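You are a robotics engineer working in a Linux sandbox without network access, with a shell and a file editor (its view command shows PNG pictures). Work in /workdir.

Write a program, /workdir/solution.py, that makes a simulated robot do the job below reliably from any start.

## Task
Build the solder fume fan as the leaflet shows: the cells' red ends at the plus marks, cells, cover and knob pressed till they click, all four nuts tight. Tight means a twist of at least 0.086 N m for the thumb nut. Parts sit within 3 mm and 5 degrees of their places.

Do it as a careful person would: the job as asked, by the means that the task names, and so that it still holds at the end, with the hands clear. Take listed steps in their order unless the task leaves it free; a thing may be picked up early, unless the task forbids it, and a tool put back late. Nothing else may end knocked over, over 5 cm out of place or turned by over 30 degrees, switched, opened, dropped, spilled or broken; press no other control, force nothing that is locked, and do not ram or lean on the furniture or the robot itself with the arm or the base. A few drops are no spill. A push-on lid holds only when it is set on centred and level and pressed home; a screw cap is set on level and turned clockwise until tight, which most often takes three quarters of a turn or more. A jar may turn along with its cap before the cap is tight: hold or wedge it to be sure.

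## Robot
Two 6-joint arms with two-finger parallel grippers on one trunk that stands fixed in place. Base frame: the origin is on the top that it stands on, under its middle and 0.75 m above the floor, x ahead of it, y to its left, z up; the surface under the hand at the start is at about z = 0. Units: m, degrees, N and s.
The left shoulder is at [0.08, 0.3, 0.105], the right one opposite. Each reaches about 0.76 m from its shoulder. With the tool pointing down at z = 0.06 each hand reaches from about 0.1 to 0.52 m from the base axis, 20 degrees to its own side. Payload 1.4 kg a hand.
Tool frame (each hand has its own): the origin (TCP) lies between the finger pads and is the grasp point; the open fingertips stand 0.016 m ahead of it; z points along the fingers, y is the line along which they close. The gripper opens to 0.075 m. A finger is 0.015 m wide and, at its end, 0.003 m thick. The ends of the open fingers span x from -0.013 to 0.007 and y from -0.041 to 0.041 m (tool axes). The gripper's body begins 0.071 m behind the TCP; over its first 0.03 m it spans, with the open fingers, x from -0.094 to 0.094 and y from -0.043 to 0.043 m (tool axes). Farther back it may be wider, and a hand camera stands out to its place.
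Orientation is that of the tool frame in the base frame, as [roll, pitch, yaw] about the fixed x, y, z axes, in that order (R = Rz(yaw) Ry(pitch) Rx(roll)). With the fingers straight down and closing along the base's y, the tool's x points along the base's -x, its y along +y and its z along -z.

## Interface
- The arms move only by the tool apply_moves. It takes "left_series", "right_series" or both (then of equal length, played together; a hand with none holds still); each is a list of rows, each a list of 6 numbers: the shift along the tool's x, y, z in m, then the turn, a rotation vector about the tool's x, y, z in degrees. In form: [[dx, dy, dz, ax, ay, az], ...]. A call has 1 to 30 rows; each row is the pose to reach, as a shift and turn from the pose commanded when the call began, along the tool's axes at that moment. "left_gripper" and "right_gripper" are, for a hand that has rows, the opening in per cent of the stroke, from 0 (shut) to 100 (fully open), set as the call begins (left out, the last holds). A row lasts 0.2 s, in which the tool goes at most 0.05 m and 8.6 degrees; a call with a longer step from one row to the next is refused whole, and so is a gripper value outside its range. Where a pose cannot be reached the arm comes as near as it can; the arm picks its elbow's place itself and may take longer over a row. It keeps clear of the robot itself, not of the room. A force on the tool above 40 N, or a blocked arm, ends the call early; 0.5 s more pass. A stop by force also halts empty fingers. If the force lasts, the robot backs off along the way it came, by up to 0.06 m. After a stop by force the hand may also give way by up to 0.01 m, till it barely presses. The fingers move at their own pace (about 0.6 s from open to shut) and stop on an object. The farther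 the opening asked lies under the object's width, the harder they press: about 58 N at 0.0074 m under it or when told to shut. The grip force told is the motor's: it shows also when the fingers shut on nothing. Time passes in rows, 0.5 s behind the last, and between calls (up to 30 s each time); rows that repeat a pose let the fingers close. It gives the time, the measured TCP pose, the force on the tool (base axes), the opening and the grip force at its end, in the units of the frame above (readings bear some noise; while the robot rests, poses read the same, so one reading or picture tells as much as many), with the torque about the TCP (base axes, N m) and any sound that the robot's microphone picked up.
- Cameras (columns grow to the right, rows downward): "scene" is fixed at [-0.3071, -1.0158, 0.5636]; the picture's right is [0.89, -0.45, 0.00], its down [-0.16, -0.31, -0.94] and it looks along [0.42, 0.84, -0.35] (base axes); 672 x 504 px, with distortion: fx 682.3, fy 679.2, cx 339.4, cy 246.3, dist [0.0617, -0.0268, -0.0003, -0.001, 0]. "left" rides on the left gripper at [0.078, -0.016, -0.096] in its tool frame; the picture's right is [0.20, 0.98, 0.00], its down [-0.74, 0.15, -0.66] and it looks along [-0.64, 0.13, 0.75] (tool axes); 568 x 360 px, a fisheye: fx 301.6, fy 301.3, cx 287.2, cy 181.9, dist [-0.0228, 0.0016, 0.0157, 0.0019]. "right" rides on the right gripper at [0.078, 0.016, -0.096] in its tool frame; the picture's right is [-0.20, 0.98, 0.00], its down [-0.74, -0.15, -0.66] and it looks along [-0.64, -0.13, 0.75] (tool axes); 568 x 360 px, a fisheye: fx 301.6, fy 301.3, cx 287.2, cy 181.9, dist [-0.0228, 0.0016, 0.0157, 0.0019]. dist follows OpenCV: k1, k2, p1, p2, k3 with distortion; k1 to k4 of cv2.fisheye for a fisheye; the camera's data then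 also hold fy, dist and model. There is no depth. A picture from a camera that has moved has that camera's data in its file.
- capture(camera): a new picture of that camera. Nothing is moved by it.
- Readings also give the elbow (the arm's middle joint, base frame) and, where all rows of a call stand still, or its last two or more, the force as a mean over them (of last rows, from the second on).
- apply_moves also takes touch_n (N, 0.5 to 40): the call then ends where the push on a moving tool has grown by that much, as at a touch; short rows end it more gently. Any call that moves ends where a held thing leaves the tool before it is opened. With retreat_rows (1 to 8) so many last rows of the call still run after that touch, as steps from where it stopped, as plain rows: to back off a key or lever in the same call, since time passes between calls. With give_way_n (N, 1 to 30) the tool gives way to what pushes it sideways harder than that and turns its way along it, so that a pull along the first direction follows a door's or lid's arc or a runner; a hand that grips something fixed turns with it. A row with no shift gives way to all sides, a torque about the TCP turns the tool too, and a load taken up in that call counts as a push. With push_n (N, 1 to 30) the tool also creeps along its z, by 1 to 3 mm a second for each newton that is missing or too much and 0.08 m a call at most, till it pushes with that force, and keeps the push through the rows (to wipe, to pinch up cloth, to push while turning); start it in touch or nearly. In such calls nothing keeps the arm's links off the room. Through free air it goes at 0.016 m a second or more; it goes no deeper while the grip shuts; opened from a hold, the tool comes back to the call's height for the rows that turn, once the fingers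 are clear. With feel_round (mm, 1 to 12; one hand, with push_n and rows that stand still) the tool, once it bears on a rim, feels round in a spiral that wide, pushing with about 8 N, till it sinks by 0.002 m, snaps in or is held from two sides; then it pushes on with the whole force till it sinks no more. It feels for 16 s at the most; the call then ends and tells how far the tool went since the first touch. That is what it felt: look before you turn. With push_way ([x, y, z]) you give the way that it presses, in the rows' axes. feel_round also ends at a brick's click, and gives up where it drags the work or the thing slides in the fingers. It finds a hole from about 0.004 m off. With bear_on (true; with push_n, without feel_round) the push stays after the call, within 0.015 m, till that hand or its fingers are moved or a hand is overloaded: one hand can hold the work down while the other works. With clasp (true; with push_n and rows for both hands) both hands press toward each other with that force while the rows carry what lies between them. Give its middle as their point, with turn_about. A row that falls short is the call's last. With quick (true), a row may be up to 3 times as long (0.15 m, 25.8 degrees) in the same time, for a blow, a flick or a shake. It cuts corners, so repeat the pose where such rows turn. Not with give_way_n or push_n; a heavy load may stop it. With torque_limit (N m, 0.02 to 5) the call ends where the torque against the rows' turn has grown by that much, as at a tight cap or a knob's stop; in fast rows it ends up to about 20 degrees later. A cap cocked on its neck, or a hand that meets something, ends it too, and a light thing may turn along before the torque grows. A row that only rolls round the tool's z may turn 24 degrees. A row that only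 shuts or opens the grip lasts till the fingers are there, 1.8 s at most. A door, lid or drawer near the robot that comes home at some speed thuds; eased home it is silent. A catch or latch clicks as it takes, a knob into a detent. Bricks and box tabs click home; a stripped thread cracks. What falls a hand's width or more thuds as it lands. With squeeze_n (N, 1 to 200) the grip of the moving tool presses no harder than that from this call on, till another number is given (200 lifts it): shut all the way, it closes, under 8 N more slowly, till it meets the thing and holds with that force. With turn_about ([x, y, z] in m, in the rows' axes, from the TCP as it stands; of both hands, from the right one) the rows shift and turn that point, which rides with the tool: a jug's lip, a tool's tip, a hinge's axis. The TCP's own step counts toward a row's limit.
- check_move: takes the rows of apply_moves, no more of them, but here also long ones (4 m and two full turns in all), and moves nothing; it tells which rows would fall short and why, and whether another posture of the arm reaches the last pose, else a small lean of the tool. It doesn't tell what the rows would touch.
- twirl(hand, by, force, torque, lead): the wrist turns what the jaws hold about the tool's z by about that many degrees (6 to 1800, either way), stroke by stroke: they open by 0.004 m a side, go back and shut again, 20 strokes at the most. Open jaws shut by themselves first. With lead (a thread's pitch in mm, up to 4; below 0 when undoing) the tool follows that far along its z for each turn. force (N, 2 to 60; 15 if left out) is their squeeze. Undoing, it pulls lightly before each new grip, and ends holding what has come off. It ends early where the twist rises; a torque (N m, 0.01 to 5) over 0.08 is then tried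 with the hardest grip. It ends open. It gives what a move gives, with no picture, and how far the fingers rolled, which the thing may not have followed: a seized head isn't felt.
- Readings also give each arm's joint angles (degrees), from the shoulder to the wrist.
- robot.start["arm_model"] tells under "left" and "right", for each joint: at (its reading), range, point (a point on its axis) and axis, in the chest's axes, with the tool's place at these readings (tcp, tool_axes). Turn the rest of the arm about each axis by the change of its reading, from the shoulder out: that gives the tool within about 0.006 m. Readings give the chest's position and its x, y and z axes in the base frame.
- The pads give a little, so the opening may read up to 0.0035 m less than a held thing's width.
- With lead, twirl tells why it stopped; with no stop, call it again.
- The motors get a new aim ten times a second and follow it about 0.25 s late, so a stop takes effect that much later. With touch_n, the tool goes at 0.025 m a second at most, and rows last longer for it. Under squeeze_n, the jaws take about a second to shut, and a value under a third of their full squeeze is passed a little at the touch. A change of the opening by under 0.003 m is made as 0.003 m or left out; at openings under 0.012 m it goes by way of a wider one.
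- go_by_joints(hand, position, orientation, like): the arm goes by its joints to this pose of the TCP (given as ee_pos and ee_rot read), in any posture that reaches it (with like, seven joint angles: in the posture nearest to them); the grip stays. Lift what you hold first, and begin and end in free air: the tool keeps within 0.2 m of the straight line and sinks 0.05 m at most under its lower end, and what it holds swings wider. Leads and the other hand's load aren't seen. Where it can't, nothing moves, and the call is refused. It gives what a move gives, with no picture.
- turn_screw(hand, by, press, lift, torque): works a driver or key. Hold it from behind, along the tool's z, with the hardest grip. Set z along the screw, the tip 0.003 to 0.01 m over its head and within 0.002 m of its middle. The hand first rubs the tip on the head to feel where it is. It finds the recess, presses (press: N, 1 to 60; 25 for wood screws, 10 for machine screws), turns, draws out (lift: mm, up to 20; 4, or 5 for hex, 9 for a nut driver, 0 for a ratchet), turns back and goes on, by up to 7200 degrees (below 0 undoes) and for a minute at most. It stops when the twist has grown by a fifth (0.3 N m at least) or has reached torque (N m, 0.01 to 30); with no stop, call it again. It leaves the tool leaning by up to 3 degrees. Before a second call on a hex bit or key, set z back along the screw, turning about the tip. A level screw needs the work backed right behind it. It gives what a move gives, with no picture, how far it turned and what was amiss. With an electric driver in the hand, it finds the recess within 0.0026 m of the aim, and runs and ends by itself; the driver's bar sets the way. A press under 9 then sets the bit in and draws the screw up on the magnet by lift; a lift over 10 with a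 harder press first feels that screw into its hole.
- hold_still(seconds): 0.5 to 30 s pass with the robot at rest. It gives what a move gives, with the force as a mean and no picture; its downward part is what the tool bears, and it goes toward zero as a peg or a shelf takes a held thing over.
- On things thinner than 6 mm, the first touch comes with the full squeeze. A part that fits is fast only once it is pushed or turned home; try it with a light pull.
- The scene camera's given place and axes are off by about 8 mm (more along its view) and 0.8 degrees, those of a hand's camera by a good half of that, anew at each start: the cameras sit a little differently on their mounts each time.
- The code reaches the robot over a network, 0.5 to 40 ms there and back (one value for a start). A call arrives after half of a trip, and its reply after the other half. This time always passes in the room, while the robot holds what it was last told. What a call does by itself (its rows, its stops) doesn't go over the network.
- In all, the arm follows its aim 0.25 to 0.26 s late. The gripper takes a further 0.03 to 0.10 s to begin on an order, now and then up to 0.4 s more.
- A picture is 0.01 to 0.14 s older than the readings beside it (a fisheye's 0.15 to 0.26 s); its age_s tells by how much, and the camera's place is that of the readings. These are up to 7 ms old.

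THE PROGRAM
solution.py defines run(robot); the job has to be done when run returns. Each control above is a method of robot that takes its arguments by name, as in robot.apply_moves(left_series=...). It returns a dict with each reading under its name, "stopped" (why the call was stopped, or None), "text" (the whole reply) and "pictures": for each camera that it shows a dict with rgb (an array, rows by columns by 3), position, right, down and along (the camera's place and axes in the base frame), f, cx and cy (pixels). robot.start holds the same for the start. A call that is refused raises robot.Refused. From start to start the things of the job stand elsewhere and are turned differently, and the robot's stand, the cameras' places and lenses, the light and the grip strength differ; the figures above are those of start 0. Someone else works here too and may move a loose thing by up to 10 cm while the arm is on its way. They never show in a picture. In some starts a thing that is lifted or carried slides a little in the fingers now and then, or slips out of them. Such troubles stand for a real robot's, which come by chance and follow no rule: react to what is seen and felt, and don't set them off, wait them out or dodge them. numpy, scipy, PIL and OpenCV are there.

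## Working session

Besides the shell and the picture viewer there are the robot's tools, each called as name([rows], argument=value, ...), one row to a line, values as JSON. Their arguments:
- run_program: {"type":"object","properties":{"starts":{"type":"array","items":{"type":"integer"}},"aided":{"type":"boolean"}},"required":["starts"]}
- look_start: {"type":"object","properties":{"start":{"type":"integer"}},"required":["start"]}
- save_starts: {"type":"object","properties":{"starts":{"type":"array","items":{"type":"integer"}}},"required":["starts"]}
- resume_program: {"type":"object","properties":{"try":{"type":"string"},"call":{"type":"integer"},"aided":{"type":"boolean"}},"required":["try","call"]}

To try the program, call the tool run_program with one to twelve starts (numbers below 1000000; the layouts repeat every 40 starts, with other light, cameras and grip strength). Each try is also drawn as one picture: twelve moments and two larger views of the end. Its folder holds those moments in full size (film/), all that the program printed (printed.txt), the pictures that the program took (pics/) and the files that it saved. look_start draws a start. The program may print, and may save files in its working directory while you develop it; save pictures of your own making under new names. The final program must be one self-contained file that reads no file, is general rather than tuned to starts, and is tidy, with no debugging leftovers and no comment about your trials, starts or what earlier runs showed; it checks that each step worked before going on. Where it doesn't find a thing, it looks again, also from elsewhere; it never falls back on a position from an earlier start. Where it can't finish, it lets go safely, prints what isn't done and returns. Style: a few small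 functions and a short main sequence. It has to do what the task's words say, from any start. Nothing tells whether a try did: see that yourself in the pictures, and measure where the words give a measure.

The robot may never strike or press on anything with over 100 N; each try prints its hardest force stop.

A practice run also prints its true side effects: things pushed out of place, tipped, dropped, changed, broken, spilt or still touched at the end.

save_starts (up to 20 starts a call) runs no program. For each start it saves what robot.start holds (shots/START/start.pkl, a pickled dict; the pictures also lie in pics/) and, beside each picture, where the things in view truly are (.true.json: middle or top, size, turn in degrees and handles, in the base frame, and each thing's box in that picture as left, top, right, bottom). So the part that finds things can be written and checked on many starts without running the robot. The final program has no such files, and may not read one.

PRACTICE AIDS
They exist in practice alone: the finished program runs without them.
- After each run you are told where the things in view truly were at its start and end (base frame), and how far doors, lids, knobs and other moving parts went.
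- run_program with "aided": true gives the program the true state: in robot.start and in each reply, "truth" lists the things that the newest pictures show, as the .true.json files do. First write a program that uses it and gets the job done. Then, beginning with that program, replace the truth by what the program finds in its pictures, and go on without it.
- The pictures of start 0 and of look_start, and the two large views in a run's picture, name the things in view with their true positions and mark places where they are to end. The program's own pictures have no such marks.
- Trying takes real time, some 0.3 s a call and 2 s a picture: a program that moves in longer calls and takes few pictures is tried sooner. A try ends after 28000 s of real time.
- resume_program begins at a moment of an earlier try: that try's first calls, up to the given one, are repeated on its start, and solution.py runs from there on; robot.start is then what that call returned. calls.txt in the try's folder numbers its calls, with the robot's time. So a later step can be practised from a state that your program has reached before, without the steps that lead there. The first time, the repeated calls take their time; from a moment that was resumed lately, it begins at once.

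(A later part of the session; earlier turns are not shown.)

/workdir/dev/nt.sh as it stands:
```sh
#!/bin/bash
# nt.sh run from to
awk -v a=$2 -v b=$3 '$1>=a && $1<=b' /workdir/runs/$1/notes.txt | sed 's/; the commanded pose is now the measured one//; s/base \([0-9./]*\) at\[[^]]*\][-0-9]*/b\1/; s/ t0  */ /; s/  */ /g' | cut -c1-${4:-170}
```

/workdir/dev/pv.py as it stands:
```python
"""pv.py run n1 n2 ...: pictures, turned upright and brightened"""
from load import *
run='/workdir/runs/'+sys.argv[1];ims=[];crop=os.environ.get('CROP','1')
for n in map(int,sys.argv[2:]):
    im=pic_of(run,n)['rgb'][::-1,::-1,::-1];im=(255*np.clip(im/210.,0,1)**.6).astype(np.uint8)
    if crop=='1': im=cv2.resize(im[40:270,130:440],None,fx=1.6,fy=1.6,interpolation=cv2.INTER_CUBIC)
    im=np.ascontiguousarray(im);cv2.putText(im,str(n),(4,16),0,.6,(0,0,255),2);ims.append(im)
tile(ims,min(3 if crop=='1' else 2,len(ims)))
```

run_program(starts=[208,25,27,69,14,237,213,223,229,231,203,210])

```text
start 208: the program ran to its end; ended at 1273 s after 681 calls; force stops 0; side effects: none; picture: runs/037_start208/film.png
truly, at the start (base frame, m): fume fan base middle [0.166, -0.128, 0.037], turned 2.0 degrees; rubber spacer middle [0.278, -0.077, 0.005], turned -17.0 degrees; rubber spacer middle [0.421, -0.065, 0.005], turned 118.0 degrees; rubber spacer middle [0.086, 0.026, 0.005], turned -177.0 degrees; square fan middle [0.454, 0.019, 0.013], turned -89.0 degrees; filter frame middle [0.284, -0.014, 0.006], turned -106.0 degrees; carbon filter middle [0.466, -0.135, 0.005], turned -36.0 degrees; fan guard middle [0.373, 0.004, 0.016], turned -89.0 degrees; round cell middle [0.352, 0.101, 0.014], turned -89.0 degrees; round cell middle [0.39, 0.102, 0.014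], turned 91.0 degrees; thumb nut middle [0.17, 0.181, 0.006], turned 4.0 degrees; thumb nut middle [0.201, 0.078, 0.006], turned 44.0 degrees; thumb nut middle [0.246, 0.135, 0.006], turned -66.0 degrees; thumb nut middle [0.176, -0.017, 0.006], turned -140.0 degrees; cell cover middle [0.323, -0.195, 0.012], turned -79.0 degrees; speed knob middle [0.218, 0.027, 0.008], turned 35.0 degrees
truly, at the end (base frame, m): fume fan base middle [0.167, -0.129, 0.037], turned 3.0 degrees; rubber spacer middle [0.232, -0.093, 0.02], turned 28.0 degrees; rubber spacer middle [0.182, -0.094, 0.02], turned 95.0 degrees; rubber spacer middle [0.234, -0.142, 0.02], turned -81.0 degrees; square fan middle [0.208, -0.119, 0.037], turned -87.0 degrees; filter frame middle [0.208, -0.118, 0.056], turned -177.0 degrees; carbon filter middle [0.208, -0.118, 0.057], turned -87.0 degrees; fan guard middle [0.208, -0.118, 0.064], turned -87.0 degrees; thumb nut middle [0.234, -0.143, 0.073], turned -36.0 degrees; thumb nut middle [0.182, -0.095, 0.073], turned -4.0 degrees; thumb nut middle [0.232, -0.093, 0.073], turned 175.0 degrees; cell cover middle [0.126, -0.123, 0.028], turned -177.0 degrees; speed knob middle [0.172, -0.163, 0.026], turned -98.0 degrees; arcade stick case middle [0.277, 0.315, 0.042], turned -90.0 degrees; green t-shirt middle [0.326, -0.395, 0.024], its own corners (two of the hem, then the upper outer ends) [[0.319, -0.365, 0.001], [0.307, -0.387, 0.001], [0.35, -0.444, 0.001], [0.246, -0.378, 0.007]], the middle of its top edge [0.387, -0.394, 0.01], 23% lying open; green arcade button middle [0.409, 0.369, 0.016], turned 21.0 degrees
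46 Setback: the left hand was stopped (stopped in row 5 (left hand): the held thing left the tool; the commanded pose is now the measured one).
681 The fume fan is built.

start 25: the program ran to its end; ended at 1296 s after 695 calls; force stops 0; side effects: none; picture: runs/037_start25/film.png
truly, at the start (base frame, m): fume fan base middle [0.26, -0.001, 0.037], turned -89.0 degrees; rubber spacer middle [0.065, -0.07, 0.005], turned 150.0 degrees; rubber spacer middle [0.173, 0.075, 0.005], turned 146.0 degrees; rubber spacer middle [0.177, -0.031, 0.005], turned 46.0 degrees; rubber spacer middle [0.492, -0.104, 0.005], turned -87.0 degrees; square fan middle [0.454, 0.108, 0.013], turned -110.0 degrees; filter frame middle [0.459, 0.013, 0.006], turned -96.0 degrees; carbon filter middle [0.373, -0.041, 0.005], turned -102.0 degrees; fan guard middle [0.367, 0.056, 0.016], turned -89.0 degrees; round cell middle [0.317, 0.192, 0.009], turned -99.0 degrees; round cell middle [0.385, 0.154, 0.014], turned 91.0 degrees; thumb nut middle [0.185, 0.118, 0.006], turned -64.0 degrees; thumb nut middle [0.234, 0.134, 0.006], turned -153.0 degrees; thumb nut middle [0.187, 0.193, 0.006], turned -110.0 degrees; thumb nut middle [0.235, 0.17, 0.006], turned -93.0 degrees; cell cover middle [0.337, -0.15, 0.012], turned -172.0 degrees
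truly, at the end (base frame, m): fume fan base middle [0.26, -0.002, 0.037], turned -90.0 degrees; rubber spacer middle [0.292, -0.069, 0.02], turned 125.0 degrees; rubber spacer middle [0.243, -0.018, 0.02], turned 110.0 degrees; rubber spacer middle [0.242, -0.069, 0.02], turned -109.0 degrees; square fan middle [0.268, -0.044, 0.037], turned 180.0 degrees; filter frame middle [0.268, -0.043, 0.056], turned 180.0 degrees; carbon filter middle [0.268, -0.044, 0.057], turned 180.0 degrees; fan guard middle [0.268, -0.044, 0.064], turned 180.0 degrees; thumb nut middle [0.292, -0.069, 0.073], turned 9.0 degrees; thumb nut middle [0.242, -0.068, 0.073], turned 148.0 degrees; thumb nut middle [0.293, -0.019, 0.073], turned 180.0 degrees; thumb nut middle [0.243, -0.018, 0.073], turned -130.0 degrees; cell cover middle [0.268, 0.038, 0.028], turned -90.0 degrees; speed knob middle [0.226, -0.005, 0.026], turned 40.0 degrees; arcade stick case middle [0.277, 0.365, 0.042], turned -90.0 degrees; green t-shirt middle [0.326, -0.345, 0.024], its own corners (two of the hem, then the upper outer ends) [[0.319, -0.315, 0.001], [0.307, -0.337, 0.001], [0.35, -0.394, 0.001], [0.246, -0.328, 0.007]], the middle of its top edge [0.387, -0.344, 0.01], 23% lying open
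387 Setback: the nut did not go in.
695 The fume fan is built.

start 27: the program ran to its end; ended at 1262 s after 650 calls; force stops 0; side effects: none; picture: runs/037_start27/film.png
truly, at the start (base frame, m): fume fan base middle [0.207, 0.066, 0.037], turned -89.0 degrees; rubber spacer middle [0.089, 0.06, 0.005], turned -58.0 degrees; rubber spacer middle [0.126, 0.081, 0.005], turned 89.0 degrees; rubber spacer middle [0.436, 0.058, 0.005], turned -109.0 degrees; rubber spacer middle [0.142, -0.048, 0.005], turned -98.0 degrees; square fan middle [0.424, 0.178, 0.013], turned -95.0 degrees; filter frame middle [0.311, 0.039, 0.006], turned -77.0 degrees; carbon filter middle [0.101, -0.144, 0.005], turned -36.0 degrees; fan guard middle [0.315, 0.123, 0.016], turned -90.0 degrees; round cell middle [0.242, 0.262, 0.009], turned 65.0 degrees; round cell middle [0.334, 0.221, 0.014], turned 90.0 degrees; thumb nut middle [0.051, 0.15, 0.006], turned -30.0 degrees; thumb nut middle [0.169, 0.196, 0.006], turned -117.0 degrees; thumb nut middle [0.118, 0.187, 0.006], turned -94.0 degrees; thumb nut middle [0.226, 0.175, 0.006], turned -50.0 degrees; cell cover middle [0.419, -0.116, 0.012], turned 68.0 degrees
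truly, at the end (base frame, m): fume fan base middle [0.208, 0.063, 0.037], turned -90.0 degrees; rubber spacer middle [0.24, -0.004, 0.02], turned -126.0 degrees; rubber spacer middle [0.191, -0.004, 0.02], turned -105.0 degrees; square fan middle [0.216, 0.02, 0.037], turned -91.0 degrees; filter frame middle [0.216, 0.021, 0.056], turned -1.0 degrees; carbon filter middle [0.216, 0.021, 0.057], turned 0.0 degrees; fan guard middle [0.216, 0.021, 0.064], turned 179.0 degrees; thumb nut middle [0.241, -0.005, 0.073], turned -27.0 degrees; thumb nut middle [0.191, 0.046, 0.073], turned -139.0 degrees; thumb nut middle [0.191, -0.004, 0.073], turned -106.0 degrees; thumb nut middle [0.241, 0.045, 0.073], turned 139.0 degrees; cell cover middle [0.217, 0.103, 0.028], turned 90.0 degrees; speed knob middle [0.174, 0.059, 0.026], turned -106.0 degrees; arcade stick case middle [0.227, 0.415, 0.042], turned -90.0 degrees; green t-shirt middle [0.276, -0.295, 0.024], its own corners (two of the hem, then the upper outer ends) [[0.269, -0.265, 0.001], [0.257, -0.287, 0.001], [0.3, -0.344, 0.001], [0.196, -0.278, 0.007]], the middle of its top edge [0.337, -0.294, 0.01], 23% lying open; blue arcade button middle [0.359, 0.353, 0.016], turned -90.0 degrees
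650 The fume fan is built.

start 69: the program ran to its end; ended at 2237 s after 1186 calls; force stops 0; side effects: none; picture: runs/037_start69/film.png
truly, at the start (base frame, m): fume fan base middle [0.156, -0.018, 0.037], turned 2.0 degrees; rubber spacer middle [0.422, -0.193, 0.005], turned 62.0 degrees; rubber spacer middle [0.159, -0.233, 0.005], turned -95.0 degrees; rubber spacer middle [0.145, 0.065, 0.005], turned -98.0 degrees; rubber spacer middle [0.386, 0.034, 0.005], turned 117.0 degrees; square fan middle [0.405, 0.102, 0.013], turned -127.0 degrees; filter frame middle [0.337, -0.049, 0.006], turned 47.0 degrees; carbon filter middle [0.126, -0.127, 0.005], turned 81.0 degrees; fan guard middle [0.302, 0.055, 0.016], turned -91.0 degrees; round cell middle [0.285, 0.154, 0.014], turned -91.0 degrees; round cell middle [0.323, 0.153, 0.014], turned 89.0 degrees; thumb nut middle [0.012, 0.097, 0.006], turned 143.0 degrees; thumb nut middle [0.268, -0.026, 0.006], turned -166.0 degrees; thumb nut middle [0.169, 0.113, 0.006], turned -94.0 degrees; thumb nut middle [0.214, 0.106, 0.006], turned -158.0 degrees; cell cover middle [0.323, -0.158, 0.012], turned -91.0 degrees
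truly, at the end (base frame, m): fume fan base middle [0.323, -0.13, 0.037], turned -105.0 degrees; rubber spacer middle [0.288, -0.19, 0.02], turned 112.0 degrees; rubber spacer middle [0.302, -0.142, 0.02], turned 144.0 degrees; rubber spacer middle [0.337, -0.203, 0.02], turned 70.0 degrees; square fan middle [0.319, -0.173, 0.037], turned -105.0 degrees; filter frame middle [0.319, -0.173, 0.056], turned -105.0 degrees; carbon filter middle [0.319, -0.173, 0.057], turned -15.0 degrees; fan guard middle [0.319, -0.173, 0.064], turned 75.0 degrees; thumb nut middle [0.337, -0.203, 0.073], turned 21.0 degrees; thumb nut middle [0.35, -0.155, 0.073], turned 127.0 degrees; thumb nut middle [0.279, -0.166, 0.022], turned -77.0 degrees; thumb nut middle [0.302, -0.142, 0.073], turned 20.0 degrees; cell cover middle [0.341, -0.094, 0.028], turned 75.0 degrees; speed knob middle [0.289, -0.125, 0.026], turned -125.0 degrees; green t-shirt middle [0.292, -0.369, 0.018], its own corners (two of the hem, then the upper outer ends) [[0.283, -0.336, 0.001], [0.268, -0.356, 0.001], [0.305, -0.419, 0.001], [0.2, -0.34, 0.006]], the middle of its top edge [0.353, -0.374, 0.01], 25% lying open; arcade stick case middle [0.227, 0.365, 0.042], turned -90.0 degrees
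342 Setback: no way leads to a pose.
379 Setback: a nut is not on its rod.
551 Setback: a nut is not on its rod.
753 Setback: the base is not where it should be.
818 Setback: the right hand was stopped (stopped in row 9 (right hand): the held thing left the tool; the commanded pose is now the measured one).
936 Setback: no nut was found.
1052 Setback: no nut was found.
1184 Setback: no nut was found.
1184 Giving up: the nut could not be fitted.
1186 Not done: nut.

start 14: the program ran to its end; ended at 1246 s after 648 calls; force stops 0; side effects: none; picture: runs/037_start14/film.png
truly, at the start (base frame, m): fume fan base middle [0.224, 0.019, 0.037], turned -88.0 degrees; rubber spacer middle [0.258, 0.133, 0.005], turned -139.0 degrees; rubber spacer middle [0.399, -0.019, 0.005], turned 125.0 degrees; rubber spacer middle [0.392, 0.039, 0.005], turned -56.0 degrees; rubber spacer middle [0.5, -0.042, 0.005], turned 87.0 degrees; square fan middle [0.47, 0.142, 0.013], turned -83.0 degrees; filter frame middle [0.463, -0.17, 0.006], turned 96.0 degrees; carbon filter middle [0.072, -0.074, 0.005], turned -62.0 degrees; fan guard middle [0.369, 0.115, 0.016], turned -95.0 degrees; round cell middle [0.315, 0.234, 0.009], turned -94.0 degrees; round cell middle [0.397, 0.211, 0.014], turned 85.0 degrees; thumb nut middle [0.174, 0.217, 0.006], turned -91.0 degrees; thumb nut middle [0.139, 0.066, 0.006], turned 56.0 degrees; thumb nut middle [0.268, 0.252, 0.006], turned -87.0 degrees; thumb nut middle [0.19, 0.172, 0.006], turned -166.0 degrees; cell cover middle [0.381, -0.105, 0.012], turned -92.0 degrees
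truly, at the end (base frame, m): fume fan base middle [0.224, 0.018, 0.037], turned -87.0 degrees; rubber spacer middle [0.208, 0.001, 0.02], turned 133.0 degrees; rubber spacer middle [0.26, -0.047, 0.02], turned 85.0 degrees; rubber spacer middle [0.21, -0.049, 0.02], turned 111.0 degrees; square fan middle [0.234, -0.023, 0.037], turned -87.0 degrees; filter frame middle [0.234, -0.023, 0.056], turned -178.0 degrees; carbon filter middle [0.234, -0.023, 0.057], turned 3.0 degrees; fan guard middle [0.234, -0.023, 0.064], turned -178.0 degrees; thumb nut middle [0.21, -0.049, 0.073], turned 92.0 degrees; thumb nut middle [0.258, 0.003, 0.073], turned 38.0 degrees; thumb nut middle [0.208, 0.001, 0.073], turned 154.0 degrees; thumb nut middle [0.26, -0.047, 0.073], turned -144.0 degrees; cell cover middle [0.23, 0.059, 0.028], turned -87.0 degrees; speed knob middle [0.19, 0.013, 0.026], turned 122.0 degrees; arcade stick case middle [0.277, 0.415, 0.042], turned -90.0 degrees; green t-shirt middle [0.326, -0.295, 0.024], its own corners (two of the hem, then the upper outer ends) [[0.319, -0.265, 0.001], [0.307, -0.287, 0.001], [0.35, -0.344, 0.001], [0.246, -0.278, 0.007]], the middle of its top edge [0.387, -0.294, 0.01], 23% lying open
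337 Setback: the nut is not where it should be.
648 The fume fan is built.

start 237: the program ran to its end; ended at 1405 s after 677 calls; force stops 0; side effects: none; picture: runs/037_start237/film.png
truly, at the start (base frame, m): fume fan base middle [0.251, 0.038, 0.037], turned -88.0 degrees; rubber spacer middle [0.072, 0.087, 0.005], turned -159.0 degrees; rubber spacer middle [0.457, -0.103, 0.005], turned -155.0 degrees; rubber spacer middle [0.45, -0.051, 0.005], turned -162.0 degrees; rubber spacer middle [0.146, 0.143, 0.005], turned -160.0 degrees; square fan middle [0.474, 0.14, 0.013], turned -104.0 degrees; filter frame middle [0.483, 0.039, 0.006], turned -100.0 degrees; carbon filter middle [0.225, -0.108, 0.005], turned -47.0 degrees; fan guard middle [0.376, 0.022, 0.016], turned -86.0 degrees; round cell middle [0.35, 0.119, 0.014], turned -86.0 degrees; round cell middle [0.388, 0.121, 0.014], turned 94.0 degrees; thumb nut middle [0.065, 0.125, 0.006], turned 30.0 degrees; thumb nut middle [0.219, 0.167, 0.006], turned -8.0 degrees; thumb nut middle [0.108, 0.22, 0.006], turned 81.0 degrees; thumb nut middle [0.29, 0.211, 0.006], turned -136.0 degrees; cell cover middle [0.393, -0.123, 0.012], turned -92.0 degrees
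truly, at the end (base frame, m): fume fan base middle [0.252, 0.037, 0.037], turned -87.0 degrees; rubber spacer middle [0.288, -0.028, 0.02], turned 108.0 degrees; rubber spacer middle [0.238, -0.03, 0.02], turned -163.0 degrees; square fan middle [0.262, -0.004, 0.037], turned -177.0 degrees; filter frame middle [0.262, -0.004, 0.056], turned -177.0 degrees; carbon filter middle [0.262, -0.004, 0.057], turned -87.0 degrees; fan guard middle [0.262, -0.004, 0.064], turned -87.0 degrees; thumb nut middle [0.236, 0.019, 0.073], turned -77.0 degrees; thumb nut middle [0.286, 0.022, 0.073], turned -135.0 degrees; thumb nut middle [0.238, -0.031, 0.073], turned -111.0 degrees; thumb nut middle [0.288, -0.028, 0.073], turned 147.0 degrees; cell cover middle [0.258, 0.078, 0.028], turned -87.0 degrees; speed knob middle [0.218, 0.031, 0.026], turned 157.0 degrees; arcade stick case middle [0.277, 0.415, 0.042], turned -90.0 degrees; green t-shirt middle [0.326, -0.295, 0.024], its own corners (two of the hem, then the upper outer ends) [[0.319, -0.265, 0.001], [0.307, -0.287, 0.001], [0.35, -0.344, 0.001], [0.246, -0.278, 0.007]], the middle of its top edge [0.387, -0.294, 0.01], 23% lying open; blue arcade button middle [0.409, 0.353, 0.016], turned -90.0 degrees
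68 Setback: the cell needs another grip.
262 Setback: the fan is not where it should be.
677 The fume fan is built.

start 213: the program ran to its end; ended at 1403 s after 724 calls; force stops 0; side effects: none; picture: runs/037_start213/film.png
truly, at the start (base frame, m): fume fan base middle [0.23, -0.031, 0.037], turned -83.0 degrees; rubber spacer middle [0.184, -0.177, 0.005], turned -23.0 degrees; rubber spacer middle [0.13, 0.08, 0.005], turned 163.0 degrees; rubber spacer middle [0.104, -0.158, 0.005], turned 140.0 degrees; rubber spacer middle [0.373, -0.076, 0.005], turned 151.0 degrees; square fan middle [0.47, 0.06, 0.013], turned -81.0 degrees; filter frame middle [0.46, -0.028, 0.006], turned -7.0 degrees; carbon filter middle [0.184, 0.129, 0.005], turned 59.0 degrees; fan guard middle [0.369, 0.064, 0.016], turned -85.0 degrees; round cell middle [0.341, 0.16, 0.014], turned -85.0 degrees; round cell middle [0.379, 0.163, 0.014], turned 95.0 degrees; thumb nut middle [0.154, 0.197, 0.006], turned -14.0 degrees; thumb nut middle [0.117, -0.026, 0.006], turned 127.0 degrees; thumb nut middle [0.281, 0.192, 0.006], turned -86.0 degrees; thumb nut middle [0.285, 0.115, 0.006], turned -39.0 degrees; cell cover middle [0.373, -0.17, 0.012], turned -88.0 degrees
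truly, at the end (base frame, m): fume fan base middle [0.23, -0.031, 0.037], turned -84.0 degrees; rubber spacer middle [0.22, -0.099, 0.02], turned -16.0 degrees; rubber spacer middle [0.215, -0.05, 0.02], turned -149.0 degrees; rubber spacer middle [0.27, -0.093, 0.02], turned 134.0 degrees; square fan middle [0.242, -0.072, 0.037], turned -84.0 degrees; filter frame middle [0.242, -0.072, 0.056], turned 6.0 degrees; carbon filter middle [0.242, -0.072, 0.057], turned 6.0 degrees; fan guard middle [0.243, -0.071, 0.064], turned -174.0 degrees; thumb nut middle [0.22, -0.099, 0.073], turned -83.0 degrees; thumb nut middle [0.265, -0.044, 0.073], turned 82.0 degrees; thumb nut middle [0.215, -0.05, 0.073], turned 163.0 degrees; thumb nut middle [0.27, -0.094, 0.073], turned -121.0 degrees; cell cover middle [0.233, 0.01, 0.028], turned -83.0 degrees; speed knob middle [0.197, -0.039, 0.026], turned -97.0 degrees; arcade stick case middle [0.277, 0.365, 0.042], turned -90.0 degrees; green t-shirt middle [0.326, -0.345, 0.024], its own corners (two of the hem, then the upper outer ends) [[0.319, -0.315, 0.001], [0.307, -0.337, 0.001], [0.35, -0.394, 0.001], [0.246, -0.328, 0.007]], the middle of its top edge [0.387, -0.344, 0.01], 23% lying open
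68 Setback: the left hand was stopped (stopped in row 5 (left hand): the held thing left the tool; the commanded pose is now the measured one).
614 Setback: the nut is not where it should be.
724 The fume fan is built.

start 223: the program ran to its end; ended at 1371 s after 688 calls; force stops 0; side effects: none; picture: runs/037_start223/film.png
truly, at the start (base frame, m): fume fan base middle [0.252, 0.05, 0.037], turned -90.0 degrees; rubber spacer middle [0.084, 0.033, 0.005], turned -33.0 degrees; rubber spacer middle [0.166, -0.078, 0.005], turned -87.0 degrees; rubber spacer middle [0.122, 0.148, 0.005], turned 102.0 degrees; rubber spacer middle [0.341, -0.026, 0.005], turned 133.0 degrees; square fan middle [0.484, 0.15, 0.013], turned -77.0 degrees; filter frame middle [0.431, -0.203, 0.006], turned -62.0 degrees; carbon filter middle [0.139, 0.047, 0.005], turned 29.0 degrees; fan guard middle [0.379, 0.107, 0.016], turned -91.0 degrees; round cell middle [0.362, 0.206, 0.014], turned -91.0 degrees; round cell middle [0.4, 0.205, 0.014], turned 89.0 degrees; thumb nut middle [0.134, 0.321, 0.006], turned -54.0 degrees; thumb nut middle [0.31, 0.167, 0.006], turned 156.0 degrees; thumb nut middle [0.262, 0.239, 0.006], turned -153.0 degrees; thumb nut middle [0.216, 0.194, 0.006], turned -127.0 degrees; cell cover middle [0.266, -0.113, 0.012], turned -106.0 degrees
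truly, at the end (base frame, m): fume fan base middle [0.251, 0.049, 0.037], turned -91.0 degrees; rubber spacer middle [0.234, -0.018, 0.02], turned -24.0 degrees; rubber spacer middle [0.283, -0.019, 0.02], turned 96.0 degrees; square fan middle [0.259, 0.007, 0.037], turned -91.0 degrees; filter frame middle [0.259, 0.007, 0.056], turned -1.0 degrees; carbon filter middle [0.258, 0.007, 0.057], turned 0.0 degrees; fan guard middle [0.259, 0.006, 0.064], turned 179.0 degrees; thumb nut middle [0.234, -0.018, 0.073], turned 66.0 degrees; thumb nut middle [0.234, 0.032, 0.073], turned 98.0 degrees; thumb nut middle [0.284, 0.031, 0.073], turned 143.0 degrees; thumb nut middle [0.284, -0.019, 0.073], turned -132.0 degrees; cell cover middle [0.26, 0.089, 0.028], turned -91.0 degrees; speed knob middle [0.217, 0.045, 0.026], turned -166.0 degrees; arcade stick case middle [0.277, 0.415, 0.042], turned -90.0 degrees; green t-shirt middle [0.326, -0.295, 0.024], its own corners (two of the hem, then the upper outer ends) [[0.319, -0.265, 0.001], [0.307, -0.287, 0.001], [0.35, -0.344, 0.001], [0.246, -0.278, 0.007]], the middle of its top edge [0.387, -0.294, 0.01], 23% lying open; blue arcade button middle [0.409, 0.353, 0.016], turned -90.0 degrees
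576 Setback: the nut needs another grip.
688 The fume fan is built.

start 229: the program ran to its end; ended at 1321 s after 662 calls; force stops 0; side effects: none; picture: runs/037_start229/film.png
truly, at the start (base frame, m): fume fan base middle [0.156, -0.018, 0.037], turned 2.0 degrees; rubber spacer middle [0.422, -0.193, 0.005], turned 62.0 degrees; rubber spacer middle [0.159, -0.233, 0.005], turned -95.0 degrees; rubber spacer middle [0.145, 0.065, 0.005], turned -98.0 degrees; rubber spacer middle [0.386, 0.034, 0.005], turned 117.0 degrees; square fan middle [0.405, 0.102, 0.013], turned -127.0 degrees; filter frame middle [0.337, -0.049, 0.006], turned 47.0 degrees; carbon filter middle [0.126, -0.127, 0.005], turned 81.0 degrees; fan guard middle [0.302, 0.055, 0.016], turned -91.0 degrees; round cell middle [0.285, 0.154, 0.014], turned -91.0 degrees; round cell middle [0.323, 0.153, 0.014], turned 89.0 degrees; thumb nut middle [0.012, 0.097, 0.006], turned 143.0 degrees; thumb nut middle [0.268, -0.026, 0.006], turned -166.0 degrees; thumb nut middle [0.169, 0.113, 0.006], turned -94.0 degrees; thumb nut middle [0.214, 0.106, 0.006], turned -158.0 degrees; cell cover middle [0.323, -0.158, 0.012], turned -91.0 degrees
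truly, at the end (base frame, m): fume fan base middle [0.156, -0.019, 0.037], turned 2.0 degrees; rubber spacer middle [0.172, 0.014, 0.02], turned -21.0 degrees; rubber spacer middle [0.223, -0.034, 0.02], turned -146.0 degrees; rubber spacer middle [0.173, -0.036, 0.02], turned -122.0 degrees; rubber spacer middle [0.221, 0.016, 0.02], turned -173.0 degrees; square fan middle [0.197, -0.01, 0.037], turned 2.0 degrees; filter frame middle [0.197, -0.01, 0.056], turned 2.0 degrees; carbon filter middle [0.197, -0.009, 0.057], turned 91.0 degrees; fan guard middle [0.197, -0.01, 0.064], turned -178.0 degrees; thumb nut middle [0.172, 0.015, 0.073], turned 27.0 degrees; thumb nut middle [0.222, 0.016, 0.073], turned 100.0 degrees; thumb nut middle [0.173, -0.035, 0.073], turned 165.0 degrees; thumb nut middle [0.223, -0.034, 0.073], turned 128.0 degrees; cell cover middle [0.115, -0.012, 0.028], turned -178.0 degrees; speed knob middle [0.161, -0.053, 0.026], turned -25.0 degrees; green t-shirt middle [0.276, -0.345, 0.024], its own corners (two of the hem, then the upper outer ends) [[0.269, -0.315, 0.001], [0.257, -0.337, 0.001], [0.3, -0.394, 0.001], [0.196, -0.328, 0.007]], the middle of its top edge [0.337, -0.344, 0.01], 23% lying open
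407 Setback: no way leads to a pose.
662 The fume fan is built.

start 231: the program ran to its end; ended at 1796 s after 927 calls; force stops 0; side effects: none; picture: runs/037_start231/film.png
truly, at the start (base frame, m): fume fan base middle [0.253, -0.022, 0.037], turned -91.0 degrees; rubber spacer middle [0.058, -0.121, 0.005], turned -120.0 degrees; rubber spacer middle [0.394, -0.118, 0.005], turned -96.0 degrees; rubber spacer middle [0.145, -0.013, 0.005], turned -14.0 degrees; square fan middle [0.456, 0.116, 0.013], turned 91.0 degrees; filter frame middle [0.478, -0.084, 0.006], turned -106.0 degrees; carbon filter middle [0.357, -0.044, 0.005], turned 170.0 degrees; fan guard middle [0.365, 0.073, 0.016], turned -90.0 degrees; round cell middle [0.346, 0.171, 0.014], turned -90.0 degrees; round cell middle [0.384, 0.171, 0.014], turned 90.0 degrees; thumb nut middle [0.124, 0.056, 0.006], turned 61.0 degrees; thumb nut middle [0.274, 0.127, 0.006], turned -91.0 degrees; thumb nut middle [0.096, 0.003, 0.006], turned -174.0 degrees; cell cover middle [0.416, -0.19, 0.012], turned 23.0 degrees; speed knob middle [0.347, 0.008, 0.008], turned -37.0 degrees; blue arcade button middle [0.409, 0.303, 0.016], turned -90.0 degrees
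truly, at the end (base frame, m): fume fan base middle [0.252, -0.021, 0.037], turned -91.0 degrees; rubber spacer middle [0.235, -0.038, 0.02], turned -9.0 degrees; rubber spacer middle [0.284, -0.089, 0.02], turned -53.0 degrees; rubber spacer middle [0.233, -0.088, 0.02], turned -84.0 degrees; square fan middle [0.259, -0.063, 0.037], turned 89.0 degrees; filter frame middle [0.259, -0.063, 0.056], turned 179.0 degrees; fan guard middle [0.259, -0.063, 0.064], turned 179.0 degrees; thumb nut middle [0.234, -0.038, 0.073], turned 42.0 degrees; thumb nut middle [0.283, -0.089, 0.073], turned -10.0 degrees; thumb nut middle [0.284, -0.039, 0.073], turned 3.0 degrees; thumb nut middle [0.33, 0.001, 0.009], turned 166.0 degrees; cell cover middle [0.261, 0.018, 0.028], turned 89.0 degrees; speed knob middle [0.218, -0.025, 0.026], turned -131.0 degrees; arcade stick case middle [0.277, 0.365, 0.042], turned -90.0 degrees; green t-shirt middle [0.326, -0.345, 0.024], its own corners (two of the hem, then the upper outer ends) [[0.319, -0.315, 0.001], [0.307, -0.337, 0.001], [0.35, -0.394, 0.001], [0.246, -0.328, 0.007]], the middle of its top edge [0.387, -0.344, 0.01], 23% lying open; yellow arcade button middle [0.409, 0.361, 0.016], turned 95.0 degrees
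210 Setback: the right hand was stopped (stopped in row 6 (right hand): the held thing left the tool; the commanded pose is now the measured one).
409 Setback: a nut is not on its rod.
416 Setback: the nut is not where it should be.
652 Setback: the nut is not where it should be.
682 Setback: the fingers did not get down round the nut.
701 Setback: the fingers did not get down round the nut.
720 Setback: the fingers did not get down round the nut.
739 Setback: the fingers did not get down round the nut.
759 Setback: the fingers did not get down round the nut.
779 Setback: the fingers did not get down round the nut.
799 Setback: the fingers did not get down round the nut.
818 Setback: the nut needs another grip.
828 Setback: the nut is not where it should be.
850 Setback: the nut is not where it should be.
919 Setback: the nut did not go in.
925 Giving up: the nut could not be fitted.
927 Not done: nut.

start 203: the program ran to its end; ended at 1388 s after 734 calls; force stops 0; side effects: none; picture: runs/037_start203/film.png
truly, at the start (base frame, m): fume fan base middle [0.251, -0.008, 0.037], turned -94.0 degrees; rubber spacer middle [0.374, -0.25, 0.005], turned -174.0 degrees; rubber spacer middle [0.454, -0.167, 0.005], turned 37.0 degrees; rubber spacer middle [0.15, 0.024, 0.005], turned 106.0 degrees; rubber spacer middle [0.378, -0.09, 0.005], turned -16.0 degrees; square fan middle [0.467, 0.094, 0.013], turned -78.0 degrees; filter frame middle [0.469, -0.017, 0.006], turned -86.0 degrees; carbon filter middle [0.152, -0.033, 0.005], turned -3.0 degrees; fan guard middle [0.373, 0.04, 0.016], turned -87.0 degrees; round cell middle [0.349, 0.136, 0.014], turned -87.0 degrees; round cell middle [0.387, 0.138, 0.014], turned 93.0 degrees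; thumb nut middle [0.251, 0.207, 0.006], turned 124.0 degrees; thumb nut middle [0.094, 0.044, 0.006], turned 108.0 degrees; thumb nut middle [0.226, 0.103, 0.006], turned -85.0 degrees; thumb nut middle [0.169, 0.149, 0.006], turned -143.0 degrees; cell cover middle [0.294, -0.173, 0.012], turned -86.0 degrees
truly, at the end (base frame, m): fume fan base middle [0.251, -0.008, 0.037], turned -94.0 degrees; rubber spacer middle [0.229, -0.073, 0.02], turned -58.0 degrees; rubber spacer middle [0.233, -0.024, 0.02], turned -90.0 degrees; rubber spacer middle [0.279, -0.077, 0.02], turned -53.0 degrees; square fan middle [0.256, -0.05, 0.037], turned -94.0 degrees; filter frame middle [0.255, -0.05, 0.056], turned -4.0 degrees; carbon filter middle [0.255, -0.049, 0.057], turned -4.0 degrees; fan guard middle [0.255, -0.05, 0.064], turned 176.0 degrees; thumb nut middle [0.229, -0.074, 0.073], turned 177.0 degrees; thumb nut middle [0.279, -0.077, 0.073], turned 23.0 degrees; thumb nut middle [0.232, -0.024, 0.073], turned -144.0 degrees; thumb nut middle [0.282, -0.027, 0.073], turned 93.0 degrees; cell cover middle [0.261, 0.031, 0.028], turned -94.0 degrees; speed knob middle [0.216, -0.009, 0.026], turned -19.0 degrees; arcade stick case middle [0.277, 0.365, 0.042], turned -90.0 degrees; green t-shirt middle [0.331, -0.346, 0.022], its own corners (two of the hem, then the upper outer ends) [[0.321, -0.315, 0.001], [0.308, -0.338, 0.001], [0.349, -0.395, 0.001], [0.245, -0.326, 0.007]], the middle of its top edge [0.389, -0.349, 0.009], 24% lying open
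264 Setback: the fingers did not get hold of the spacer.
267 Setback: the spacer is not where it should be.
275 Setback: the spacer is not where it should be.
734 The fume fan is built.

start 210: the program ran to its end; ended at 712 s after 470 calls; force stops 0; side effects: ff filter is still touched; picture: runs/037_start210/film.png
truly, at the start (base frame, m): fume fan base middle [0.204, 0.078, 0.037], turned -90.0 degrees; rubber spacer middle [0.101, 0.101, 0.005], turned 127.0 degrees; rubber spacer middle [0.2, -0.119, 0.005], turned 35.0 degrees; rubber spacer middle [0.252, -0.102, 0.005], turned -139.0 degrees; rubber spacer middle [0.085, 0.148, 0.005], turned -32.0 degrees; square fan middle [0.422, 0.171, 0.013], turned -95.0 degrees; filter frame middle [0.42, 0.067, 0.006], turned -25.0 degrees; carbon filter middle [0.003, 0.164, 0.005], turned 78.0 degrees; fan guard middle [0.325, 0.132, 0.016], turned -93.0 degrees; round cell middle [0.31, 0.23, 0.014], turned -93.0 degrees; round cell middle [0.348, 0.229, 0.014], turned 87.0 degrees; thumb nut middle [0.052, 0.176, 0.006], turned 179.0 degrees; thumb nut middle [0.104, 0.19, 0.006], turned -81.0 degrees; thumb nut middle [0.172, 0.197, 0.006], turned -111.0 degrees; thumb nut middle [0.228, 0.25, 0.006], turned -72.0 degrees; cell cover middle [0.351, -0.089, 0.012], turned -68.0 degrees
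truly, at the end (base frame, m): fume fan base middle [0.204, 0.078, 0.037], turned -90.0 degrees; rubber spacer middle [0.187, 0.011, 0.021], turned 67.0 degrees; square fan middle [0.211, 0.036, 0.038], turned -90.0 degrees; filter frame middle [0.212, 0.036, 0.056], turned 0.0 degrees; carbon filter middle [0.004, 0.164, 0.036], turned 79.0 degrees; fan guard middle [0.324, 0.132, 0.016], turned -92.0 degrees; thumb nut middle [0.052, 0.176, 0.006], turned 179.0 degrees; thumb nut middle [0.104, 0.19, 0.006], turned -81.0 degrees; thumb nut middle [0.172, 0.197, 0.006], turned -111.0 degrees; thumb nut middle [0.228, 0.25, 0.006], turned -72.0 degrees; cell cover middle [0.212, 0.118, 0.028], turned -90.0 degrees; speed knob middle [0.17, 0.074, 0.026], turned 124.0 degrees; green t-shirt middle [0.276, -0.245, 0.024], its own corners (two of the hem, then the upper outer ends) [[0.269, -0.215, 0.001], [0.257, -0.237, 0.001], [0.3, -0.294, 0.001], [0.196, -0.228, 0.007]], the middle of its top edge [0.337, -0.244, 0.01], 23% lying open; box leaflet middle [0.579, -0.485, 0.133], turned -90.0 degrees; fan parts holder middle [0.325, 0.184, 0.007], turned -92.0 degrees; arcade stick case middle [0.227, 0.465, 0.042], turned -90.0 degrees
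148 Setback: the fingers did not get down round the spacer.
215 Setback: the fingers did not get down round the spacer.
261 Setback: the spacer does not show between the fingers.
281 Setback: the fingers did not get down round the spacer.
374 Setback: the filter needs another grip.
378 Setback: no way leads to a pose.
382 Setback: no way leads to a pose.
386 Setback: no way leads to a pose.
390 Setback: no way leads to a pose.
394 Setback: no way leads to a pose.
398 Setback: no way leads to a pose.
402 Setback: no way leads to a pose.
406 Setback: no way leads to a pose.
410 Setback: no way leads to a pose.
414 Setback: no way leads to a pose.
418 Setback: no way leads to a pose.
422 Setback: no way leads to a pose.
426 Setback: no way leads to a pose.
430 Setback: no way leads to a pose.
434 Setback: no way leads to a pose.
438 Setback: no way leads to a pose.
442 Setback: no way leads to a pose.
446 Setback: no way leads to a pose.
450 Setback: no way leads to a pose.
454 Setback: no way leads to a pose.
458 Setback: no way leads to a pose.
462 Setback: no way leads to a pose.
466 Giving up: no way leads to a pose.
470 Not done: filter, guard, nut, nut, nut, nut.
```

```bash
cd /workdir; dev/nt.sh 037_start69 343 420 150 | grep -v "inspect.*False"
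```

```text
346 approach l f0.87 nut 0.66/46 at[17.4 94.4 -0. ]-1 miss[-0.7 3.0 -40.1|0.4 0.0 -0.4] trim[0.0 0.0 -1.0
348 approach l f0.75 nut 0.49/48 at[17.1 94. -0. ]-1 miss[-0.3 -0.0 -11.9|0.1 -0.1 -0.3] trim[0.1 0.1 -0.7
350 approach l f0.63 nut 0.43/49 at[16.7 94. -0. ]-1 miss[-0.5 0.8 0.4|-0.0 -0.1 -0.4] trim[-0.0 0.6 -0.4
351 t582 grip 0.0 -> 15.7 58N
352 pick l f0.55 nut 0.53/40 in[-0.6 -0.6 -0.2|-0.1 -16.9 -0.0] 
356 enter l f0.68 nut 0.00/0 in[-0.6 -0.6 -0.2|-0.1 -16.9 -0.0] b0.00/0 LOST 
358 enter l f0.58 nut 0.00/0 in[-0.6 -0.6 -0.2|-0.1 -16.8 -0.0] b0.58/202 
360 enter l f0.59 nut 0.00/0 in[-0.6 -0.6 -0.2|-0.1 -16.8 -0.0] b0.65/207 lastmiss[-0.6 -3.6 -0.0|-0.0 0.0 -0.0]
362 enter l f0.55 nut 0.00/0 in[-0.6 -0.6 -0.2|-0.1 -16.8 -0.0] b0.61/204 lastmiss[-0.5 1.7 -0.0|-0.0 0.0 -0.0]
364 enter l f0.54 nut 0.47/36 in[-0.8 -0.5 0.9|0.1 -16.1 0.0] b0.63/203 lastmiss[0.6 0.9 -0.0|-0.0 0.0 -0.0]
366 enter l f0.56 nut 0.52/36 in[-0.9 -0.4 1.5|0.3 -15.1 0.1] b0.63/205 lastmiss[0.7 0.9 -0.0|-0.0 0.0 -0.0]
368 enter l f0.52 nut 0.48/36 in[-1.1 -0.3 1.9|0.5 -14.7 0.1] b0.63/205 lastmiss[1.5 0.7 -0.0|-0.0 0.0 0.0]
369 t610 move -1.4 h 3.4 [-0.3, -2.9, 4.0] gap 15.7
370 t612 stroke angle -35 by 35 h 3.36 None [0.03, 0.02, 0.03]
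371 t614 grip 21.9 -> 21.7 0N
376 tighten l f0.87 b0.90/22 
378 tighten l f0.86 b0.91/33 
379 t630 grip 0.0 -> 0.0 44N
379 t630 !! Setback: a nut is not on its rod. @try_step,tighten
379 t630 find nut
383 inspect [67. 33. 71.] h70 True
383 found nut at[322.1 -22.5 -0. ]-0
383 choose left at[322.1 -22.5 -0. ]-0 lean 0 head -30 cost 0.8 ideal 0.6
387 approach l f0.93 nut 0.74/46 at[322.1 -22.7 0. ]-0 miss[-0.2 -0.9 -40.1|0.1 0.1 -0.4] trim[0.0 0.0 -1.0
389 approach l f0.94 nut 0.77/48 at[322.1 -23. 0. ]-0 miss[0.2 -1.0 -11.9|-0.1 -0.0 0.1] trim[0.3 -0.4 -0.6
391 approach l f0.87 nut 0.64/49 at[322. -23. 0.]0 miss[0.1 0.2 -0.5|0.0 0.1 0.2] trim[0.4 -0.3 -0.9
392 t658 grip 0.0 -> 15.5 58N
393 pick l f0.87 nut 0.61/35 in[-0.1 -0.1 -0.1|-0.0 -0.4 -0.0] 
397 enter l f0.91 nut 0.58/28 in[-0.2 -0.1 -0.1|0.0 -0.9 0.0] b0.00/0 
399 enter l f0.79 nut 0.59/33 in[-0.3 -0.0 -0.1|0.1 -1.8 0.0] b0.77/166 
401 enter l f0.79 nut 0.53/33 in[-0.3 -0.0 -0.2|0.1 -2.1 0.0] b0.77/167 lastmiss[0.5 -0.6 -0.0|0.0 0.0 -0.0]
402 t672 move -1.4 h 3.7 [-0.2, -0.5, 3.5] gap 15.5
403 t675 stroke angle -105 by 105 h 3.44 None [-0.02, 0.06, 0.04]
404 t677 grip 21.9 -> 21.6 0N
409 tighten l f0.83 b0.90/25 
411 tighten l f0.87 b0.92/33 
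412 t692 grip 0.0 -> 15.5 58N
413 t697 stroke angle -180 by 240 h 4.00 None [-0.02, -0.02, 0.02]
415 tighten l f0.89 b0.91/34 
416 t704 grip 0.0 -> 15.5 59N
417 t708 stroke angle -180 by 240 h 3.53 None [-0.04, -0.05, 0.02]
419 tighten l f0.89 b0.90/34 
420 t715 grip 0.0 -> 15.5 58N
```

```bash
cd /workdir; dev/nt.sh 037_start231 375 430 150 | grep -v "inspect.*False"
```

```text
375 t635 move -2.0 h 0.1 [-0.1, 1.4, 0.3] gap 58.7
376 t636 grip 65.0 -> 64.8 0N
378 finish l f0.96 b0.84/75 guard 0.80/343 on[42. 8.1 61.6] y0 t0.3 
378 STEP 12 nut cpu 90 rss 296
378 choose right at[96.5 2.9 0.1]3 lean 0 head 63 cost 0.3 ideal 0.4
382 approach r f0.88 nut 0.83/47 at[96.4 3.2 0.1]3 miss[0.4 -0.6 -40.2|-0.0 -0.2 -0.1] trim[0.0 0.0 -1.0
384 approach r f0.89 nut 0.80/49 at[96.4 3.2 0.1]2 miss[0.2 -1.1 -13.9|-0.3 -0.1 -0.8] trim[0.1 -0.7 -1.7
386 approach r f0.80 nut 0.65/49 at[96.4 3.2 0.1]3 miss[0.4 -0.1 0.4|-0.3 -0.1 -0.1] trim[0.4 -0.8 -1.4
387 t662 grip 0.0 -> 16.0 55N
388 pick r f0.81 nut 0.61/36 in[0.1 -0.1 0.0|-0.1 -0.7 -0.0] 
392 enter r f0.96 nut 0.70/34 in[-2.3 -0.5 2.8|0.0 -0.8 -0.0] b0.00/0 
394 enter r f0.91 nut 0.64/34 in[-2.3 -0.6 2.8|0.1 -1.4 -0.0] b0.82/130 
396 enter r f0.91 nut 0.58/34 in[-2.3 -0.6 2.8|0.1 -1.6 -0.0] b0.82/131 lastmiss[-0.2 -1.8 -0.0|-0.0 0.0 -0.0]
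398 enter r f0.91 nut 0.61/34 in[-2.3 -0.6 2.7|0.1 -1.7 -0.0] b0.82/132 lastmiss[-0.0 -0.8 -0.0|-0.0 0.0 -0.0]
399 t678 move -1.4 h 3.3 [2.1, 1.9, 3.5] gap 16.0
400 t681 stroke angle -125 by 125 h 3.42 None [-0.02, 0.03, -0.02]
401 t682 grip 21.9 -> 21.9 0N
406 tighten r f0.90 b0.66/193 
408 tighten r f0.89 b0.62/187 
409 t698 grip 0.0 -> 7.2 55N
409 t698 !! Setback: a nut is not on its rod. @try_step,tighten
410 t699 grip 15.2 -> 15.2 0N
410 t699 find nut
413 inspect [67. 33. 71.] h70 True
413 found nut at[316.9 -37.7 -0. ]-0
413 choose right at[316.9 -37.7 -0. ]-0 lean 0 head -0 cost 0.4 ideal 0.4
416 approach r f1.00 nut 0.00/0 at[316.9 -37.6 -0. ]-0 LOST miss[-0.2 -1.9 -39.3|0.1 -0.1 -0.4] trim[0.0 0.0 -1.0
416 !! Setback: the nut is not where it should be. @try_step,mount,pick,approach,require
416 find nut
```

```bash
cd /workdir; python dev/pv.py 037_start69 350 352 356 364 368 376; cp tmp/a.png tmp/b.png; python dev/pv.py 037_start231 388 392 398 406 408 413
```

```text
(no output)
```

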